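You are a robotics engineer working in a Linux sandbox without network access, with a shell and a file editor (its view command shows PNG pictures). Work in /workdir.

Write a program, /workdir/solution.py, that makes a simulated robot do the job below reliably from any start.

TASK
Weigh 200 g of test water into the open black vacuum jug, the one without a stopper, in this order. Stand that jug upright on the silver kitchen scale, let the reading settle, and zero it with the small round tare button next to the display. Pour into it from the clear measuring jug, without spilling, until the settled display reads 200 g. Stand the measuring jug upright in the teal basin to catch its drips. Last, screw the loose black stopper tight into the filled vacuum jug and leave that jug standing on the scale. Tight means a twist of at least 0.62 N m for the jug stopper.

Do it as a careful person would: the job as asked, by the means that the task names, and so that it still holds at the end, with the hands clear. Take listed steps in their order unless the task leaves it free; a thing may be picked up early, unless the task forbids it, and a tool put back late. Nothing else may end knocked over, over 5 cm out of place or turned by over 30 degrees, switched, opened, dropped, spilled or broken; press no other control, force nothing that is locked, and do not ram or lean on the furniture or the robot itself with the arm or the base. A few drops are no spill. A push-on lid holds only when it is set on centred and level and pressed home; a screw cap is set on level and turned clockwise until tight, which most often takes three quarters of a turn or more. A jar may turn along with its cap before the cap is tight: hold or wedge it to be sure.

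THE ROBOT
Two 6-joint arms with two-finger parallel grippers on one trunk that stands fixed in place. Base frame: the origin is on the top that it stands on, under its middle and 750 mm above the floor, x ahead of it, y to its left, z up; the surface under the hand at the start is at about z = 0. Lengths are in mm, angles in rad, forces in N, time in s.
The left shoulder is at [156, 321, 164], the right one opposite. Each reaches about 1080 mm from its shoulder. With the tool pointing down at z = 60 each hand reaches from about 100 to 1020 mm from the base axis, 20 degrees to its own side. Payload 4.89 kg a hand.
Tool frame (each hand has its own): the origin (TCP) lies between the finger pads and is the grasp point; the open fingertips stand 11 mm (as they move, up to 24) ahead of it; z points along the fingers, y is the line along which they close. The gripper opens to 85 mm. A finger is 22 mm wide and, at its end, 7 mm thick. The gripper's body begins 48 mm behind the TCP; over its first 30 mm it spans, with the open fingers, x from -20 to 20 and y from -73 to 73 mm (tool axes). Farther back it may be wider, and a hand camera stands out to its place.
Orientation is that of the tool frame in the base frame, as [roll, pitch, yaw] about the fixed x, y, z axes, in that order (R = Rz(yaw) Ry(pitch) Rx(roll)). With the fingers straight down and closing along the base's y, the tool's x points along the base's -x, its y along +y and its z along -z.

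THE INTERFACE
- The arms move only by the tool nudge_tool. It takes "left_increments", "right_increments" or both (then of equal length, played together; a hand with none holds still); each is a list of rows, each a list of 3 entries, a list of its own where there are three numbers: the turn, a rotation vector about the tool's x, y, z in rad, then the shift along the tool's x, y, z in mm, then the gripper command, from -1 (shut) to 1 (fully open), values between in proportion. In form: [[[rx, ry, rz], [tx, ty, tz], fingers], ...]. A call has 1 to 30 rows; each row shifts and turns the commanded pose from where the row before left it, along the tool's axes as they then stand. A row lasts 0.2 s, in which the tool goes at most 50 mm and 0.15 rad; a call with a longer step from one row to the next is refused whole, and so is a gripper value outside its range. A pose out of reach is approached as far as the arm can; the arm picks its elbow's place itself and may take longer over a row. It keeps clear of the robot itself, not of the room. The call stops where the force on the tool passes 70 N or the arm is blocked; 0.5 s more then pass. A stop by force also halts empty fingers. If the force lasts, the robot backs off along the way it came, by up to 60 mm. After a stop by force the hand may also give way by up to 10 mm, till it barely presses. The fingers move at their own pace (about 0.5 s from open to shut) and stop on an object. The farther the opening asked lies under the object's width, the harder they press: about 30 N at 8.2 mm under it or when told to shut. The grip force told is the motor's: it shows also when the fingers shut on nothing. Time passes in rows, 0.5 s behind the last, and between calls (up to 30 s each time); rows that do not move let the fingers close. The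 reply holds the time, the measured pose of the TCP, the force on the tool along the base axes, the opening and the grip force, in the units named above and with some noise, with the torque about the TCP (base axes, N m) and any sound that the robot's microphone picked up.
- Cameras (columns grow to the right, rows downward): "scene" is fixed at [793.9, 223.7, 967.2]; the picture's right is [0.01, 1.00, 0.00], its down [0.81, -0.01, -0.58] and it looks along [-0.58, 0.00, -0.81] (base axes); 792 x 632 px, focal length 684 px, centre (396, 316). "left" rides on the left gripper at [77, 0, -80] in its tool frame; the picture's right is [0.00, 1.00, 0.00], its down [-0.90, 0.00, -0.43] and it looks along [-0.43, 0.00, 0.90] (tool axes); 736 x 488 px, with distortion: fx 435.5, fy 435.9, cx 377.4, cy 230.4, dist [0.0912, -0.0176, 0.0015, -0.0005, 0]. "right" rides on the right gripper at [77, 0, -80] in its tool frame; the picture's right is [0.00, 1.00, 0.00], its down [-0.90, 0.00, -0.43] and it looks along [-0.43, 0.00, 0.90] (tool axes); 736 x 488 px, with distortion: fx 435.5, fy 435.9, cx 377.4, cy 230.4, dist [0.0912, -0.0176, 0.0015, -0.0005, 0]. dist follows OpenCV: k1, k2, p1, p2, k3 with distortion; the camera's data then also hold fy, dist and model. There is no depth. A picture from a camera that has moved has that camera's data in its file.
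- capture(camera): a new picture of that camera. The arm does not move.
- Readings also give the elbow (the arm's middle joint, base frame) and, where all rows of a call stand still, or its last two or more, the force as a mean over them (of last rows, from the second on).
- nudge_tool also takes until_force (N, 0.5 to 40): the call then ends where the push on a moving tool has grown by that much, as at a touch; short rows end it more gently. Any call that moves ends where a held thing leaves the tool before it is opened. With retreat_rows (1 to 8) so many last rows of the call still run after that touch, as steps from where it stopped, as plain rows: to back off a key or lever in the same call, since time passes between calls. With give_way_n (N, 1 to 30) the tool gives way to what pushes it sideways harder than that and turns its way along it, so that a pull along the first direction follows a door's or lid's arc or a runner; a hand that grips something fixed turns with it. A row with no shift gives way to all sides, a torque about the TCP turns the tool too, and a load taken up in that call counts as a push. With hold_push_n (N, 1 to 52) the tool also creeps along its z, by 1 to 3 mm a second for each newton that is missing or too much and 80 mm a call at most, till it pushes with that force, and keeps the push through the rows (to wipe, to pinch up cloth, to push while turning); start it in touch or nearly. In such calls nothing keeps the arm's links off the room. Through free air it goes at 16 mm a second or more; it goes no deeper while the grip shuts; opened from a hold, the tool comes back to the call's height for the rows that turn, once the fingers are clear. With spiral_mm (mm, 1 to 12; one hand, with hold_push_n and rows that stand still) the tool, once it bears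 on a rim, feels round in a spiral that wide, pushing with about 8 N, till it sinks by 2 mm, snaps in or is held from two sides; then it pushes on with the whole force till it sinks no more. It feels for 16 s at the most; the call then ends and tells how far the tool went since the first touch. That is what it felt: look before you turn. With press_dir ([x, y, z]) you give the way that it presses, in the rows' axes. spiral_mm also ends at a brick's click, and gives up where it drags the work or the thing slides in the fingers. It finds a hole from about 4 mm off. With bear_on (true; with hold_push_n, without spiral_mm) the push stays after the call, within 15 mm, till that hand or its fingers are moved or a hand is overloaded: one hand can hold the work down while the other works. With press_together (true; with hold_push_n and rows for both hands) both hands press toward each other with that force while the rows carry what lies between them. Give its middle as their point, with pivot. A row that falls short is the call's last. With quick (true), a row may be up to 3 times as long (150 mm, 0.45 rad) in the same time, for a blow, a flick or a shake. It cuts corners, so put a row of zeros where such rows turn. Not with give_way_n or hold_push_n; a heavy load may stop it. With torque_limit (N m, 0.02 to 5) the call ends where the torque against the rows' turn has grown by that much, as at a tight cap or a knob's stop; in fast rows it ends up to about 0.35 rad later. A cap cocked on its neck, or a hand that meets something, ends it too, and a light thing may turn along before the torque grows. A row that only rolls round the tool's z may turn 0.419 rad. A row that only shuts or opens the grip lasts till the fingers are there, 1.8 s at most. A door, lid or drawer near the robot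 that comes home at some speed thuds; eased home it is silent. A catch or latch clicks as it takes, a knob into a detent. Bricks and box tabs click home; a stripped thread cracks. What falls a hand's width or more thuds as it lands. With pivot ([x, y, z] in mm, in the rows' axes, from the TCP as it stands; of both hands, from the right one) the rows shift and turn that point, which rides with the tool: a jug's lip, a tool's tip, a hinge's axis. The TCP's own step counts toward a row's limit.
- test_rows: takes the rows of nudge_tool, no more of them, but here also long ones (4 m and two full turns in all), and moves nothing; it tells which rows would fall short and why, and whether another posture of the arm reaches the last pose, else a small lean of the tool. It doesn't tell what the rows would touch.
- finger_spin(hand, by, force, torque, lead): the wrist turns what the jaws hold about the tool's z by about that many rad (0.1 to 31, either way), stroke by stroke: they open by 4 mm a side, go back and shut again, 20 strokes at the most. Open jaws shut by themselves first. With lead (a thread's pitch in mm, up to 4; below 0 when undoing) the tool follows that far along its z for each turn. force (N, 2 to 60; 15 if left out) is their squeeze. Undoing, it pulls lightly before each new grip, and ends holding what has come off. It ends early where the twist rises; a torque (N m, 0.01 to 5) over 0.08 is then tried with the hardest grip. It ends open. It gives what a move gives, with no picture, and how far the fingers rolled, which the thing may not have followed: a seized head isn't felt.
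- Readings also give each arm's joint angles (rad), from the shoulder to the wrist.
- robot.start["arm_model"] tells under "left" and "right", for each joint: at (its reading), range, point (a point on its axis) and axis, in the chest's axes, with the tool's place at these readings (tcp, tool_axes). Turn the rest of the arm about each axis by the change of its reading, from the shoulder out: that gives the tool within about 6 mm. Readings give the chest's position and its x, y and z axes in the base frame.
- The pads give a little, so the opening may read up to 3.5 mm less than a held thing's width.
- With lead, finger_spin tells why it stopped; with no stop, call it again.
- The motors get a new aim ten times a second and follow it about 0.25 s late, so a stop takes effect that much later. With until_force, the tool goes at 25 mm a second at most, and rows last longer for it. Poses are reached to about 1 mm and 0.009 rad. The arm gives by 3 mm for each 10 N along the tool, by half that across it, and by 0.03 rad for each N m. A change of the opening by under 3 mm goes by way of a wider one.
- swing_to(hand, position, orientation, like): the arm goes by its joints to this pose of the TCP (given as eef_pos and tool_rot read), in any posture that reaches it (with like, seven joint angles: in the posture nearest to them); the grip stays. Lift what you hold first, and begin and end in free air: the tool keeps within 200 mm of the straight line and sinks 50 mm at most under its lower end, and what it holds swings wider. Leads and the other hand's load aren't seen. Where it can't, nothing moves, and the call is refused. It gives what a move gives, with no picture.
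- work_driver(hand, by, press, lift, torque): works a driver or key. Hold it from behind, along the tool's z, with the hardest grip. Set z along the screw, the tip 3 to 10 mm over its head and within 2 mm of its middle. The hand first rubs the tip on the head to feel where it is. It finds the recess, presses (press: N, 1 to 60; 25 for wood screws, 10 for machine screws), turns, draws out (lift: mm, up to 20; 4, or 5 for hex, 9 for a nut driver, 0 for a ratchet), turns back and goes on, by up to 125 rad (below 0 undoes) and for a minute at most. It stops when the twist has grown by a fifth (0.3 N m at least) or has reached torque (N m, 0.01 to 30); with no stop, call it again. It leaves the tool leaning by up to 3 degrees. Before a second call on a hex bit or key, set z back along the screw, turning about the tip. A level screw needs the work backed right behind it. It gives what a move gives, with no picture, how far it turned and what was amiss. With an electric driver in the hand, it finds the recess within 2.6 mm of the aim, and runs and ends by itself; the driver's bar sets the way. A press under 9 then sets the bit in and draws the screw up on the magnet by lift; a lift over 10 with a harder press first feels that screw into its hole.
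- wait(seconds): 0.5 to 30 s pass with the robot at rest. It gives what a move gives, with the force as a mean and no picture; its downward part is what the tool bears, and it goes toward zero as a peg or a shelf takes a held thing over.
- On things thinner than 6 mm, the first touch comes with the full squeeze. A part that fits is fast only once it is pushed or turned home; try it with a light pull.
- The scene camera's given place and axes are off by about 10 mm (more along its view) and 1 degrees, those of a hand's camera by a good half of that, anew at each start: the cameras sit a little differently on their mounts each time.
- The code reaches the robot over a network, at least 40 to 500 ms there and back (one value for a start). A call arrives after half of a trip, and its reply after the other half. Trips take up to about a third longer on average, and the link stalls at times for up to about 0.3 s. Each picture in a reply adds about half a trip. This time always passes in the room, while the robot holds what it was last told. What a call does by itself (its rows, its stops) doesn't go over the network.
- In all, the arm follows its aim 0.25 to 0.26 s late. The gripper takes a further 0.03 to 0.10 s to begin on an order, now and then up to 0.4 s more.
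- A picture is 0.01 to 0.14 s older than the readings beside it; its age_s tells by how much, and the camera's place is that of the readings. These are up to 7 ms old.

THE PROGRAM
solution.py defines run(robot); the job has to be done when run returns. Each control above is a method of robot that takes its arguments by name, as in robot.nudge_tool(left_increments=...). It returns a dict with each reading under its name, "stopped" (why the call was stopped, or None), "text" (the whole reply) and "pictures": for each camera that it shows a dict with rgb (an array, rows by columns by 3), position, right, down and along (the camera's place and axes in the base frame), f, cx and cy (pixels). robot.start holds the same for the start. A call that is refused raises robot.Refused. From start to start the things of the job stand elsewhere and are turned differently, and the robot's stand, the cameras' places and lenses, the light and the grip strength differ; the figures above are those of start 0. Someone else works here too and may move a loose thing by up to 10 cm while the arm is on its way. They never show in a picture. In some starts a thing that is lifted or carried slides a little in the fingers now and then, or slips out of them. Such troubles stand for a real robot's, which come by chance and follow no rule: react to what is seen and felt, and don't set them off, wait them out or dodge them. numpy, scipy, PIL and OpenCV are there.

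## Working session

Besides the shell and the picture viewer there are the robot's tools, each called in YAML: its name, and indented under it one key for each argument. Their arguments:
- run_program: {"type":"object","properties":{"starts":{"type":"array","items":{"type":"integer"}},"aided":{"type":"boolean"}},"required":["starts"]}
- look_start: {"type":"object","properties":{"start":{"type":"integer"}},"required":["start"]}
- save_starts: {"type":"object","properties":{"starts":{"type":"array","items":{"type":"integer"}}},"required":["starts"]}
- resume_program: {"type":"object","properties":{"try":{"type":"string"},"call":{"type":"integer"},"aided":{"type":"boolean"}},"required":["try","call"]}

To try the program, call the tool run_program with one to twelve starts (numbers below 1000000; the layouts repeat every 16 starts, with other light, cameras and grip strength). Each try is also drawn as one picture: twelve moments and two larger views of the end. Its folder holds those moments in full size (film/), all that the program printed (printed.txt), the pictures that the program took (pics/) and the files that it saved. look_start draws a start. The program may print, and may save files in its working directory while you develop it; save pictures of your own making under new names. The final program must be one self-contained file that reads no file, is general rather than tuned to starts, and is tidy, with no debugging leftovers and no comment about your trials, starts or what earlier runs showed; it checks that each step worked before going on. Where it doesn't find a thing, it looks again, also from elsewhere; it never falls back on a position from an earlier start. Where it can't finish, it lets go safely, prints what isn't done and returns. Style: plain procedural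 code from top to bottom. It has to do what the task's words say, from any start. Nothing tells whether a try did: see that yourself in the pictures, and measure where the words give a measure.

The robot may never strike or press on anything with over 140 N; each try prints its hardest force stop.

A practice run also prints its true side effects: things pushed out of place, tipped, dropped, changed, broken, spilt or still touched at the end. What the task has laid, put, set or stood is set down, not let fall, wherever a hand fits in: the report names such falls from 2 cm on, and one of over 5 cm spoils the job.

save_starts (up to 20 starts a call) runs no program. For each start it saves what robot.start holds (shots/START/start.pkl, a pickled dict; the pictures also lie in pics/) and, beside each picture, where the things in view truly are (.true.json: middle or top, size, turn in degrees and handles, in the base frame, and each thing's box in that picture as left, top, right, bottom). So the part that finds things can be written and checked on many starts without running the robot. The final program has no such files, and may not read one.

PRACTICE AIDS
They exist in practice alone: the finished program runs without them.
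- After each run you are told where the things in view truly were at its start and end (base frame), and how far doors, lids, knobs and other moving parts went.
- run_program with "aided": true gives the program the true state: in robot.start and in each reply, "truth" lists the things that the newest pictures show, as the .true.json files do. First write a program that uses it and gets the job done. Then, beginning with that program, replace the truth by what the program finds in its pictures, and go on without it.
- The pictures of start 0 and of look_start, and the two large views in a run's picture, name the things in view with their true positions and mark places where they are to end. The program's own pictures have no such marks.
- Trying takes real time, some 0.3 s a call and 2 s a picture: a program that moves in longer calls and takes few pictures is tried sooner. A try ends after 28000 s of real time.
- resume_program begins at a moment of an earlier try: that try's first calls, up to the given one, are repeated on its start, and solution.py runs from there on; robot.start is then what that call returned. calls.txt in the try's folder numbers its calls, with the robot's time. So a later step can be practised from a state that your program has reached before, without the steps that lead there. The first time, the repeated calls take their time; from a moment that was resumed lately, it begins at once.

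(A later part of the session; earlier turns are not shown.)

```bash
cd /workdir; ls; ls dev; wc -l src/*.py; cat src/c_job.py
```

```text
dev
pics
runs
shots
solution.py
src
start0
a.png
b.png
brief.sh
build.sh
dash_views.png
data.py
exp1.py
exp10.py
exp11.py
exp12.py
exp13.py
exp2.py
exp3.py
exp4.py
exp5.py
exp6.py
exp7.py
exp8.py
exp9.py
fake.py
fakeall.sh
final032_0.png
final032_1.png
fit2.py
fit3.py
fit_dash.py
fit_flow.py
fit_self.py
fit_shoulder.py
hook_log.py
hook_truth.py
layouts.py
lib.py
moved.py
moves.py
ocr.pk
ocr_data.py
ocr_make.py
plain.py
plan_hold.py
plan_tare.py
play3.py
qs.py
rect.py
scenes0.png
scenes1.png
scenes2.png
scenes3.png
sheet.py
sim_dash.py
solution_026.py
solution_032.py
src_old_1
src_old_2
src_old_3
src_old_4
src_old_5
src_old_6
src_old_7
state112.pkl
sub.py
t_after.py
t_all.py
t_cache.py
t_cal.py
t_chain.py
t_chance.py
t_creep.py
t_dash.py
t_final.py
t_find.py
t_heights.py
t_lean.py
t_load.py
t_local.py
t_ocr.py
t_own.py
t_rings.py
t_scale.py
t_seq.py
t_seq2.py
t_slide.py
t_swing.py
t_swing2.py
t_top.py
t_track.py
t_track2.py
t_way.py
unused.py
vis.py
why.py
  556 src/a_motion.py
  558 src/b_vision.py
  672 src/c_job.py
 1786 total
# ---------------------------------------------------------------- taking and setting down

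def load_at(name, grasp, place=ORIGIN):
    """A thing as the load of a hand that grasps it at its place."""
    return SimpleNamespace(name=name, pose=compose(inverse(grasp), frame(place)), ink=None)


def holding(load, pose):
    """The tool's pose that brings its load into a pose."""
    return compose(pose, inverse(load.pose))


def close_in(hand, pose):
    """The last stretch towards a thing, on which nothing may be touched."""
    if feel(hand, pose, 6, 8):
        raise Setback(f"the {hand} fingers met something on their way")
    trim(hand, pose)


def grip(hand, name, narrowest, widest):
    if not narrowest < set_fingers(hand, SHUT) < widest:
        raise Setback(f"the fingers did not get hold of the {WORDS[name]}")


def release(hand, distance=70.0):
    """Open the fingers and draw them back."""
    bot.load[hand] = None
    set_fingers(hand, OPEN if width(hand) > 40 else HANDLE_OPENING)
    move(hand, backed_off(bot.aim[hand], distance), speed=25)


def seen_slide(hand):
    """How far a load has moved in the fingers; nothing if it cannot be made out."""
    try:
        return check_load(hand)
    except Setback:
        return 0.0


def landing(load, place):
    """The tool's pose in which its load touches down. A measuring jug that has swung far lands on its foot's edge."""
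    edge = np.array([-MEASURE_FOOT, 0, 0])
    swing = turn([0, -radians(max(0, 180 - tilt_of(load.pose) - STEEPEST_LEAN)), 0])
    return holding(load, compose(frame(place), (edge - swing @ edge, swing)))


def touch_down(hand, place):
    """Lower the load from over its place until something bears it."""
    goal = landing(bot.load[hand], place)
    above = raised(goal, max(bot.aim[hand][0][2] - goal[0][2], 12))
    move(hand, above, speed=12, spin_speed=0.04)
    trim(hand, above)
    if not feel(hand, raised(goal, 10), 5.5, 8):
        feel(hand, raised(goal, -18), 5.5, 2)


def roll_upright(hand):
    """Roll the measuring jug from the edge of its foot onto the foot, under a light push. It turns between the pads."""
    for _ in range(3):
        pose, (position, rotation) = compose(measured(hand), bot.load[hand].pose), bot.aim[hand]
        if tilt_of(pose) < 3:
            return
        axis = unit(np.cross(pose[1][:, 2], UP))
        lever = pose[1] @ MEASURE_HINGE - MEASURE_FOOT * np.cross(pose[1][:, 2], axis)
        angles = radians(np.arange(0, tilt_of(pose), 0.4))
        follow(hand, [(position + turn(axis * angle) @ lever - lever, rotation) for angle in angles],
               hold_push_n=LIGHT_PUSH, press_dir=(-UP @ rotation).tolist())
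        move(hand, raised(bot.aim[hand], 0.3 * LIGHT_PUSH))
        check_load(hand)


def set_down(hand, place, slack=14.0):
    """Stand the load at its place and let go, if it stands upright and within the slack of the right height."""
    load = bot.load[hand]
    touch_down(hand, place)
    if load.name == "measure":
        landings = 1
        while seen_slide(hand) > 20 and landings < TRIES:
            move(hand, raised(bot.aim[hand], 25), speed=10)
            touch_down(hand, place)
            landings += 1
        roll_upright(hand)
    stance = compose(measured(hand), load.pose)
    if abs(stance[0][2] - place[2]) > slack or tilt_of(stance) > 15:
        move(hand, raised(bot.aim[hand], 20), speed=10)
        raise Setback(f"the {WORDS[load.name]} did not come to stand where it should")
    bot.places[load.name] = np.r_[stance[0][:2], place[2:]]
    release(hand)


def clear_hand(hand):
    """Put back whatever the hand carries, let go and withdraw."""
    wait(0.5)
    bot.aim[hand], load = measured(hand), bot.load[hand]
    if load and width(hand) > 5:
        if load.name == "measure":
            seen_slide(hand)
        above = raised(landing(load, bot.places[load.name]), 60 if load.name == "measure" else 35)
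        if np.linalg.norm(above[0][:2] - bot.aim[hand][0][:2]) > 15:
            travel(hand, above, least=-15.0, **CARRYING)
        set_down(hand, bot.places[load.name], np.inf)
    elif bot.aim[hand][0][2] < 260:
        release(hand)
    bot.load[hand] = None
    set_fingers(hand, OPEN)
    travel(hand, (REST[hand], tool_axes(pi)), least=-15.0)


def clear_hands():
    """Clear the empty hand first. A hand that is hemmed in tries again after the other."""
    waiting = sorted(REST, key=lambda hand: bool(bot.load[hand]))
    for hand in waiting * 2:
        if hand in waiting:
            with suppress(Setback, bot.robot.Refused):
                clear_hand(hand)
                waiting.remove(hand)
    for hand in waiting:
        print(f"The {hand} hand could not withdraw.")


# ---------------------------------------------------------------- finding everything

def survey():
    """Look the bench over with both hands, calibrate their cameras on it and find the things."""
    for hand in REST:
        get_ready(hand)
    shots = []
    for skew in (0, 25):
        for hand in ("right", "left"):
            shots += overview(hand, skew)
            rest(hand)
            calibrate(hand, [shot for shot in shots if shot.hand == hand])
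        missing = [name for name in WORDS if not locate(name, shots) and name != "stack"]
        if not missing:
            x, y = bot.places["jug"][:2]
            if x > EQUIPMENT[0] - JUG_SPOUT:
                # The equipment can only begin beyond a jug that stands in line with it.
                bot.corner[1] = max(EQUIPMENT[1], y + 70)
            return
    raise Setback(f"the {WORDS[missing[0]]} is not to be seen")


def look_again():
    """After a setback, see where everything stands now."""
    shots = []
    for hand in ("right", "left"):
        shots += overview(hand)
        rest(hand)
    for name in ("scale", "jug", "measure", "basin", "stopper", "stack"):
        if shots and name in bot.places and bot.places[name][2] < JUG_TOP / 2 and not locate(name, shots, FAR):
            locate(name, shots)


# ---------------------------------------------------------------- the vacuum jug onto the scale

def jug_grips():
    """Poses, in the jug's frame, that take it by the collar with the fingers clear of spout and handle."""
    collar = JUG_TOP * UP
    yield from ((collar, tool_axes(side)) for side in (pi, 0.0))
    for lean, skew, end in product(radians([12, 20]), radians([0, -35, 35]), (pi, 0.0)):
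        yield from ((collar, tool_axes(side + skew, lean, end + skew)) for side in (pi, 0.0))


def jug_way(load, stance, goal, lift, aside, laps, turn_first):
    """A way that carries the jug upright and low over the bench to above its goal: straight, or by a point aside."""
    first, last = (holding(load, frame(np.r_[place[:2], lift, place[3]])) for place in (place_of(stance), goal))
    across = np.cross(UP, last[0] - first[0]) / max(np.linalg.norm(last[0] - first[0]), 1.0)
    middle = (first[0] + last[0]) / 2 + aside * across, (last if turn_first else first)[1]
    return route([first, last] if turn_first is None else [first, middle, last], laps, speed=25)


def plan_jug_move(hand, stance, goal):
    """The grip on the jug, the goal for it and the kind of way there that leave most room."""
    room, carry_room, points = obstacles(["jug"]), obstacles(["jug", "scale"]), surface("jug")
    body = cKDTree(carried(stance, points[points[:, 2] < 180]))

    def room_for(relative, pose):
        reach = [compose(pose, raised(relative, height)) for height in (50, 25, 0)]
        return min(room_at(hand, reach, room), room_at(hand, reach, body) + 8 if pose is stance else np.inf)

    def rate(plan):
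        relative, end, kind, fixed = plan
        load = load_at("jug", relative)
        return min(fixed, room_at(hand, jug_way(load, stance, end, *kind), carry_room, load))

    goals = [goal + (0, 0, 0, angle) for angle in radians([0, -12, 12])]
    ends = [(relative, end, min(room_for(relative, stance), room_for(relative, frame(end))))
            for relative in jug_grips() for end in goals]
    ends = sorted(ends, key=lambda entry: -min(entry[2], 15))[:12]
    kinds = [(lift, aside, laps, turn_first) for lift in (PAN[2] + 22, 75) for laps in (0, 1)
             for aside, turn_first in [(0, None), *product((0, 60, -60, 110, -110), (False, True))]]
    return roomiest(((relative, end, kind, fixed) for kind in kinds for relative, end, fixed in ends), rate,
                    min(7.0, ends[0][2]))[:3]


def jug_goal():
    """The middle of the pan, a little away from the tare button, with the handle pointing ahead."""
    return np.r_[on_thing(bot.places["scale"], PAN + (5, 3, 0)), 0.0]


def stands_on_pan():
    off = bot.places["jug"] - jug_goal()
    return not bot.aslant and abs(off[2]) < 1 and np.linalg.norm(off[:2]) < 14 and abs(wrap(off[3])) < radians(22)


def stand_jug_on_scale():
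    hand = "left"
    set_fingers(hand, OPEN)
    find(hand, "scale")
    find(hand, "jug")
    stance = bot.aslant or frame(bot.places["jug"])
    watched = try_travel("right", looking("right", WATCH, [on_thing(bot.places["scale"], PAN)]))
    relative, goal, kind = plan_jug_move(hand, stance, jug_goal())
    travel(hand, compose(stance, raised(relative, 50)))
    stance = bot.aslant or frame(confirm(hand, "jug"))
    trim(hand, compose(stance, raised(relative, 50)))
    close_in(hand, compose(stance, relative))
    grip(hand, "jug", 75, 82)
    bot.load[hand], bot.aslant = load_at("jug", relative), None
    way = jug_way(bot.load[hand], stance, goal, *kind)
    move(hand, way[0], speed=12)
    if weight(hand) < 2:
        raise Setback("the vacuum jug did not come up")
    go(hand, way)
    if watched:
        confirm("right", "scale", 8)
        with suppress(Setback):
            for _ in range(2):
                if not check_load(hand, ignore=10):
                    break
                move(hand, raised(holding(bot.load[hand], frame(goal)), 20), speed=8, spin_speed=0.03)
    grams = weight(hand) / 0.00981
    set_down(hand, goal)
    confirm(hand, "jug", NEARBY)
    if not stands_on_pan():
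        raise Setback("the vacuum jug does not stand in the middle of the scale")
    rest("right")
    face_display()
    if not bot.tare_pressed and abs(settled_grams() - grams) > 60:
        raise Setback("the scale does not bear the whole weight of the vacuum jug")


# ---------------------------------------------------------------- the tare button

def tare_press(away, lean, lean_to, skew):
    """The pose in which the shut fingers just touch the button, leaning away from the jug."""
    tip = on_thing(bot.places["scale"], BUTTON) - 5.5 * heading(away + lean_to)
    return backed_off((tip, tool_axes(away + skew, lean, away + lean_to)), fingertip(SHUT))


def tare_approach(press):
    """Down past the jug, and the last stretch along the fingers."""
    return [raised(backed_off(press, 40), height) for height in (190, 150, 110, 70, 35, 0)] + [press]


def zero_scale():
    hand = "left"
    set_fingers(hand, SHUT)
    away = np.arctan2(*(bot.places["scale"] - bot.places["jug"])[1::-1])
    room = obstacles(["scale"])
    manner = roomiest(product(radians([12, 9, 15]), radians([0, 25, 50, 75, -20]), radians([-20, 0, 20, -40])),
                      lambda option: room_at(hand, tare_approach(tare_press(away, *option)), room, other=NOTHING))
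    above, *_, near, _ = tare_approach(tare_press(away, *manner))
    rest("right", taken_up(hand, [bot.aim[hand], above, near]))
    travel(hand, above)
    move(hand, near, speed=30)
    confirm(hand, "scale")
    press = tare_press(away, *manner)
    trim(hand, backed_off(press, 40))
    close_in(hand, backed_off(press, 8))
    wait(1.5)
    bot.tare_pressed = True
    feel(hand, backed_off(press, -8), 5, 1.5)
    go(hand, route([bot.aim[hand], near, above], speed=30))
    set_fingers(hand, OPEN)
    face_display()
    if settled_grams() != 0:
        raise Setback("the display does not show zero")


# ---------------------------------------------------------------- pouring

def measure_grasp(measure):
    """The pads on the handle's top bar and the fingertips against the wall, which keeps the jug from sagging."""
    return on_thing(measure, (77, 0, 122)), tool_axes(measure[3] + pi, radians(35), measure[3])


def measure_pinch(measure):
    """The pads on the handle's top bar and the wrist over the jug, so that the arm hardly moves as the jug turns."""
    return on_thing(measure, (86, 0, 133)), tool_axes(measure[3] + pi, radians(20), measure[3] + pi)


def find_measure():
    facing = np.degrees(bot.places["measure"][3]) + 180
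    sides = (facing + side for side in (-110, -60, 0, 60, 110, 180))
    return find("right", "measure", sorted(sides, key=lambda side: -cos(radians(side))))


def turn_measure():
    """If the arm has no room behind the handle, slide the measuring jug round where it stands."""
    hand = "right"
    measure, room = bot.places["measure"], obstacles(["measure"])

    def arc(start, angle):
        shares = (1 - cos(np.linspace(0, pi, int(abs(angle) / 0.035) + 2))) / 2
        return [raised(measure_pinch(start + (0, 0, 0, share * angle)), 1) for share in shares]

    def rate(angle):
        grasp = measure_grasp(measure + (0, 0, 0, angle))
        return min(room_at(hand, [backed_off(grasp, 75), grasp, raised(grasp, 130)], room),
                   room_at(hand, arc(measure, angle)[::4], room, load_at("measure", measure_pinch(measure), measure))
                   if angle else np.inf)

    angle = roomiest(radians([0, 30, -30, 50, -50, 70, -70, 90, -90, 110, -110]), rate, 12)
    if angle:
        if try_travel(hand, (on_thing(measure, (30, 0, 310)), tool_axes(measure[3] + pi))):
            measure = confirm(hand, "measure")
        travel(hand, raised(measure_pinch(measure), 90))
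        trim(hand, raised(measure_pinch(measure), 40))
        close_in(hand, measure_pinch(measure))
        grip(hand, "measure", 18, 25)
        go(hand, arc(measure, angle))
        bot.places["measure"] = measure + (0, 0, 0, angle)
        release(hand)


def take_measure():
    hand = "right"
    travel(hand, backed_off(measure_grasp(bot.places["measure"]), 75))
    grasp = measure_grasp(confirm(hand, "measure"))
    trim(hand, backed_off(grasp, 75))
    close_in(hand, backed_off(grasp, 12))
    measure = confirm(hand, "measure", 4)
    grasp = measure_grasp(measure)
    set_fingers(hand, 30)
    move(hand, (grasp[0] - 3 * heading(measure[3]), grasp[1]), speed=4)
    grip(hand, "measure", 18, 25)
    bot.load[hand] = load_at("measure", grasp, measure)
    move(hand, raised(bot.aim[hand], 18), speed=5)
    if weight(hand) < 1.5:
        raise Setback("the measuring jug did not come up")
    if check_load(hand) > 20:
        raise Setback("the measuring jug hangs askew in the fingers")


def pouring_pose(load, towards, tilt):
    """The tool's pose for a tilt of the measuring jug, in degrees. The lip is over the mouth before water can flow."""
    ahead = np.interp(tilt, [0, 25, 45], [-100, -52, 4])
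    above = np.interp(tilt, [0, 45, 52, 60, 70], [75, 42, 30, 22, 16])
    lip = bot.places["jug"][:3] + (JUG_TOP + above) * UP + ahead * heading(towards)
    rotation = turn(heading(towards + pi / 2) * radians(tilt)) @ turn(UP * (towards + pi))
    return holding(load, (lip - rotation @ MEASURE_LIP, rotation))


def tip_to(tilt, degrees_a_row=1.2, back_after=None):
    """Ease the measuring jug to a tilt; if a number of rows is given, stay there for so long and come back."""
    shares = (1 - cos(np.linspace(0, pi, int(1.6 * abs(tilt - bot.tilt) / degrees_a_row) + 2))) / 2
    poses = [pouring_pose(bot.load["right"], bot.towards, bot.tilt + share * (tilt - bot.tilt)) for share in shares]
    if back_after is None:
        bot.tilt = tilt
    else:
        poses += poses[-1:] * back_after + poses[-2::-1]
    go("right", poses[1:])


def re_aim():
    """If the measuring jug has slid in the fingers, bring its lip back over the mouth, a little short of running."""
    if check_load("right", 0, SLIDE):
        # If it has sagged bit by bit, the brink has already been raised to make up for that.
        sag = bot.tilt - tilt_of(compose(bot.aim["right"], bot.load["right"].pose))
        bot.brink -= np.clip(sag, 1, 3)
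        bot.tilt = min(bot.tilt, bot.brink)
        move("right", pouring_pose(bot.load["right"], bot.towards, bot.tilt), speed=8, spin_speed=0.03)


def watch_stream():
    """Watch the display until the water runs slowly. Tells the grams still missing, or 0 if they are about to come."""
    missing, rise = TARGET_GRAMS - grams_shown(), np.inf
    while missing > 3 and rise > missing / 10:
        wait(0.5)
        rise = missing - (TARGET_GRAMS - grams_shown())
        missing -= rise
        if missing <= 2 * rise + 1:
            return 0
    return missing


def stream(missing):
    """Tip further in steps that shrink with what is missing, until only the last grams are."""
    for _ in range(40):
        if missing <= LAST_GRAMS or bot.brink > STEEPEST_TILT:
            return
        re_aim()
        bot.brink += np.clip(0.6 * missing / GRAMS_A_DEGREE, 0.25, 2.5)
        tip_to(bot.brink, 0.6)
        missing = watch_stream()


def dose():
    """Pour most of the water in a stream and the rest in ever shorter dashes, letting the display settle after each."""
    missing, dry_dashes = TARGET_GRAMS - settled_grams(), 0
    for _ in range(100):
        if missing <= 0:
            return
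        if bot.brink > STEEPEST_TILT:
            break
        if missing > LAST_GRAMS:
            stream(missing)
            bot.brink -= 0.2
            tip_to(bot.brink - 5)
        else:
            re_aim()
            tip_to(bot.brink, back_after=min(2 * missing - 2, 8))
        before, missing = missing, TARGET_GRAMS - settled_grams()
        dry_dashes = 0 if missing < before else dry_dashes + 1
        if before - missing < before / 3:
            bot.brink += min((0.1 + 0.02 * dry_dashes) * min(missing, 2.5), 0.7)
    raise Setback(f"the display does not rise above {TARGET_GRAMS - missing} g")


def pour():
    hand = "right"
    rest("left")
    set_fingers(hand, HANDLE_OPENING)
    find_measure()
    turn_measure()
    measure, tilts = bot.places["measure"], np.arange(READY_TILT, 76, 5)
    load, room = load_at("measure", measure_grasp(measure), measure), obstacles(["measure"])
    bot.towards = roomiest(radians([90, 105, 75, 120, 60]), lambda a: room_at(
        hand, [pouring_pose(load, a, tilt) for tilt in tilts], room, load, NOTHING), 10)
    face_display(np.vstack([taken_up(hand, [pouring_pose(load, bot.towards, tilt) for tilt in tilts[::3]], load),
                            taken_up(hand, [raised(measure_grasp(measure), height) for height in (0, 130)])]))
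    if settled_grams() >= TARGET_GRAMS:
        return
    take_measure()
    move(hand, raised(bot.aim[hand], 130), speed=20)
    bot.tilt = READY_TILT
    travel(hand, pouring_pose(bot.load[hand], bot.towards, bot.tilt), **CARRYING)
    for _ in range(TRIES):
        check_load(hand)
        confirm("left", "scale")
        confirm("left", "jug")
        trim(hand, pouring_pose(bot.load[hand], bot.towards, bot.tilt))
        try:
            bot.brink = max(DRY_TILT, bot.brink - 1)
            tip_to(max(DRY_TILT, bot.brink - 5), 2.6)
            trim(hand, bot.aim[hand])
            dose()
        finally:
            if width(hand) > 5:
                tip_to(min(bot.tilt, DRY_TILT), 2.0)
                tip_to(READY_TILT, 2.6)
        grams = settled_grams()
        if grams > TARGET_GRAMS:
            print(f"The display reads {grams} g.")
        if grams >= TARGET_GRAMS:
            return
    raise Setback(f"the display keeps falling below {TARGET_GRAMS} g")


# ---------------------------------------------------------------- the measuring jug into the basin

def place_in_basin(angle):
    return np.r_[bot.places["basin"][:3] + BASIN_FLOOR * UP - 12 * heading(angle), angle]


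def stand_measure_in_basin():
    hand = "right"
    if not bot.load[hand]:
        find(hand, "basin")
        if np.linalg.norm((find_measure() - bot.places["basin"])[:2]) < 30:
            return
        set_fingers(hand, HANDLE_OPENING)
        turn_measure()
        take_measure()
        move(hand, raised(bot.aim[hand], 100), speed=20)
    check_load(hand)
    load, room = bot.load[hand], obstacles(["basin"])
    for _ in range(TRIES):
        basin = bot.places["basin"]
        angle = roomiest(radians([-90, -70, -110, -50, -130, -30]), lambda a: room_at(
            hand, [raised(landing(load, place_in_basin(a)), height) for height in (110, 55, 0)], room))
        travel(hand, raised(landing(load, place_in_basin(angle)), 110), **CARRYING)
        if not locate("basin", [look(hand)], FAR):
            raise Setback("the basin is no longer where it was")
        if np.linalg.norm(bot.places["basin"] - basin) < 8:
            break
    check_load(hand, 0)
    set_down(hand, place_in_basin(angle))
    measure = confirm(hand, "measure", 12)
    if np.linalg.norm((measure - bot.places["basin"])[:2]) > 30:
        raise Setback("the measuring jug does not stand in the basin")


# ---------------------------------------------------------------- the stopper

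def stopper_grasp(place):
    """The grasp on the stopper's rim, with the camera on the side to which the place is headed."""
    return place[:3] + STOPPER_GRIP * UP, tool_axes(place[3])


def in_mouth(side, depth):
    """The stopper's place when it is so deep in the jug's mouth."""
    return np.r_[bot.places["jug"][:3] + (JUG_TOP - depth) * UP, side]


def stopper_depth(hand):
    return bot.places["jug"][2] + JUG_TOP - compose(measured(hand), bot.load[hand].pose)[0][2]


def take_stopper():
    hand = "right"
    stopper = find(hand, "stopper", (0, 50, -50, 90, -90))
    room = obstacles(["stopper"])
    side = roomiest(radians([180, 210, 150, 240, 120, 270, 90, 60, 300]), lambda a: room_at(
        hand, [raised(stopper_grasp(np.r_[stopper[:3], a]), height) for height in (240, 180, 120, 60, 30, 0)], room))
    travel(hand, raised(stopper_grasp(np.r_[stopper[:3], side]), 240))
    move(hand, raised(bot.aim[hand], -190))
    stopper = np.r_[confirm(hand, "stopper")[:3], side]
    grasp = stopper_grasp(stopper)
    trim(hand, raised(grasp, 50))
    close_in(hand, grasp)
    grip(hand, "stopper", 67, 74)
    bot.places["stopper"], bot.load[hand] = stopper, load_at("stopper", grasp, stopper)
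    move(hand, raised(grasp, 240), speed=20)
    if width(hand) < 60:
        raise Setback("the stopper did not come up")


def insert_stopper():
    """Set the stopper level into the mouth, down onto the thread."""
    hand = "right"
    set_fingers(hand, OPEN)
    rest(hand)
    rest("left", taken_up(hand, [stopper_grasp(in_mouth(radians(270), depth)) for depth in (0, -90)]))
    find(hand, "jug", (90, 130, 45, 0, 180))
    take_stopper()
    load, room = bot.load[hand], obstacles(["jug"])

    def at_depth(side, depth):
        return holding(load, frame(in_mouth(side, depth)))

    side = roomiest(radians([270, 240, 300, 210, 180]),
                    lambda a: room_at(hand, [at_depth(a, -50), at_depth(a, 12)], room))
    travel(hand, at_depth(side, -50))
    for _ in range(2):
        confirm(hand, "jug")
        move(hand, at_depth(side, -6), speed=15)
        trim(hand, at_depth(side, -6), 0.5)
        if feel(hand, at_depth(side, 20), 6, 1.5) and stopper_depth(hand) > 7:
            bot.places["stopper"] = in_mouth(side, stopper_depth(hand))
            release(hand, 50)
            return
        move(hand, at_depth(side, -50), speed=15)
    raise Setback("the stopper does not go into the mouth")


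def hold_handle(other):
    """The right hand keeps the vacuum jug from turning."""
    hand = "right"
    jug, room = bot.places["jug"], obstacles(["jug"])
    options = [(on_thing(jug, (95, 0, 152)), tool_axes(jug[3], radians(lean), jug[3])) for lean in (40, 46, 34, 52)]
    grasp = roomiest(options, lambda pose: room_at(hand, [backed_off(pose, d) for d in (70, 35, 0)], room, other=other))
    travel(hand, backed_off(grasp, 70))
    set_fingers(hand, HANDLE_OPENING)
    trim(hand, backed_off(grasp, 70))
    close_in(hand, grasp)
    grip(hand, "jug", 12, 30)


def twist():
    """The torque with which the stopper resists being turned clockwise."""
    return float(reading("left", "torque")[2])


def twist_on(angle):
    """Turn the stopper clockwise under a light push. Tells whether the final torque stopped that."""
    hand = "left"
    position, rotation = bot.aim[hand]
    axis = compose(bot.aim[hand], bot.load[hand].pose)[0]
    spins = [turn(-angle * k / 10 * UP) for k in range(1, 11)]
    poses = [(axis + spin @ (position - axis), spin @ rotation) for spin in spins]
    why = follow(hand, poses, hold_push_n=LIGHT_PUSH, torque_limit=max(0.1, FINAL_TORQUE - twist()))
    if why and "torque" not in why:
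        raise Setback(f"the stopper could not be turned ({why})")
    stopped = bool(why) or twist() > FINAL_TORQUE - 0.1
    bot.screwed += 0 if stopped else angle
    return stopped


def screw_stroke(angle):
    """One stroke of the wrist. Tells whether the stopper has come tight, which a second, slow twist must bear out."""
    while angle >= 0.64:
        angle -= 0.64
        if twist_on(0.64):
            angle -= 0.3
            if twist_on(0.3):
                return True
    return False


def screw_stopper_tight():
    hand = "left"
    set_fingers(hand, OPEN)
    room, last = obstacles(["jug", "stopper"]), bot.places["jug"][3] + radians(60)
    depth = in_mouth(0, 0)[2] - bot.places["stopper"][2]

    def stroke(first):
        return [stopper_grasp(in_mouth(side, depth)) for side in np.linspace(first, last, 12)]

    first = roomiest(last + radians([230, 195, 160, 120]), lambda a: room_at(hand, stroke(a), room, other=NOTHING), 10)
    rest("right")
    travel(hand, raised(stopper_grasp(in_mouth(first, depth)), 50))
    hold_handle(taken_up(hand, stroke(first)))
    confirm(hand, "stopper", 10)
    for _ in range(5):
        close_in(hand, stopper_grasp(in_mouth(first, depth)))
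        grip(hand, "stopper", 67, 74)
        bot.load[hand] = load_at("stopper", bot.aim[hand], in_mouth(first, depth))
        try:
            tight = screw_stroke(first - last)
            depth = stopper_depth(hand)
        finally:
            bot.places["stopper"] = in_mouth(first, depth)
            move(hand, raised(bot.aim[hand], 0.3 * LIGHT_PUSH))
            release(hand, 20)
        if tight:
            break
        side = place_of(bot.aim[hand])[3]
        go(hand, [(bot.aim[hand][0], tool_axes(a)) for a in np.linspace(first - (first - side) % (2 * pi), first, 30)])
    else:
        raise Setback("the stopper does not come tight")
    if bot.screwed < pi / 2 and depth < 14:
        raise Setback("the stopper is stuck before it is home")
    release("right")
    move(hand, raised(bot.aim[hand], 60))
    rest("right")
    confirm(hand, "jug", 10)
    move(hand, raised(bot.aim[hand], 120))


# ---------------------------------------------------------------- the job

STEPS = [
    ("find the things", survey),
    ("stand the vacuum jug on the scale", stand_jug_on_scale),
    ("zero the scale", zero_scale),
    (f"pour {TARGET_GRAMS} g of water", pour),
    ("stand the measuring jug in the basin", stand_measure_in_basin),
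    ("set the stopper into the vacuum jug", insert_stopper),
    ("screw the stopper tight", screw_stopper_tight),
]


def run(robot):
    connect(robot)
    for number, (words, step) in enumerate(STEPS):
        for attempt in range(TRIES):
            try:
                if attempt and number:
                    look_again()
                    if number > 1 and not stands_on_pan():
                        stand_jug_on_scale()
                step()
                break
            except (Setback, robot.Refused) as trouble:
                print(f"Trying to {words}: {trouble}.")
                clear_hands()
        else:
            print("Not done: " + "; ".join(words for words, _ in STEPS[number:]) + ".")
            return
    print("The job is done.")
```

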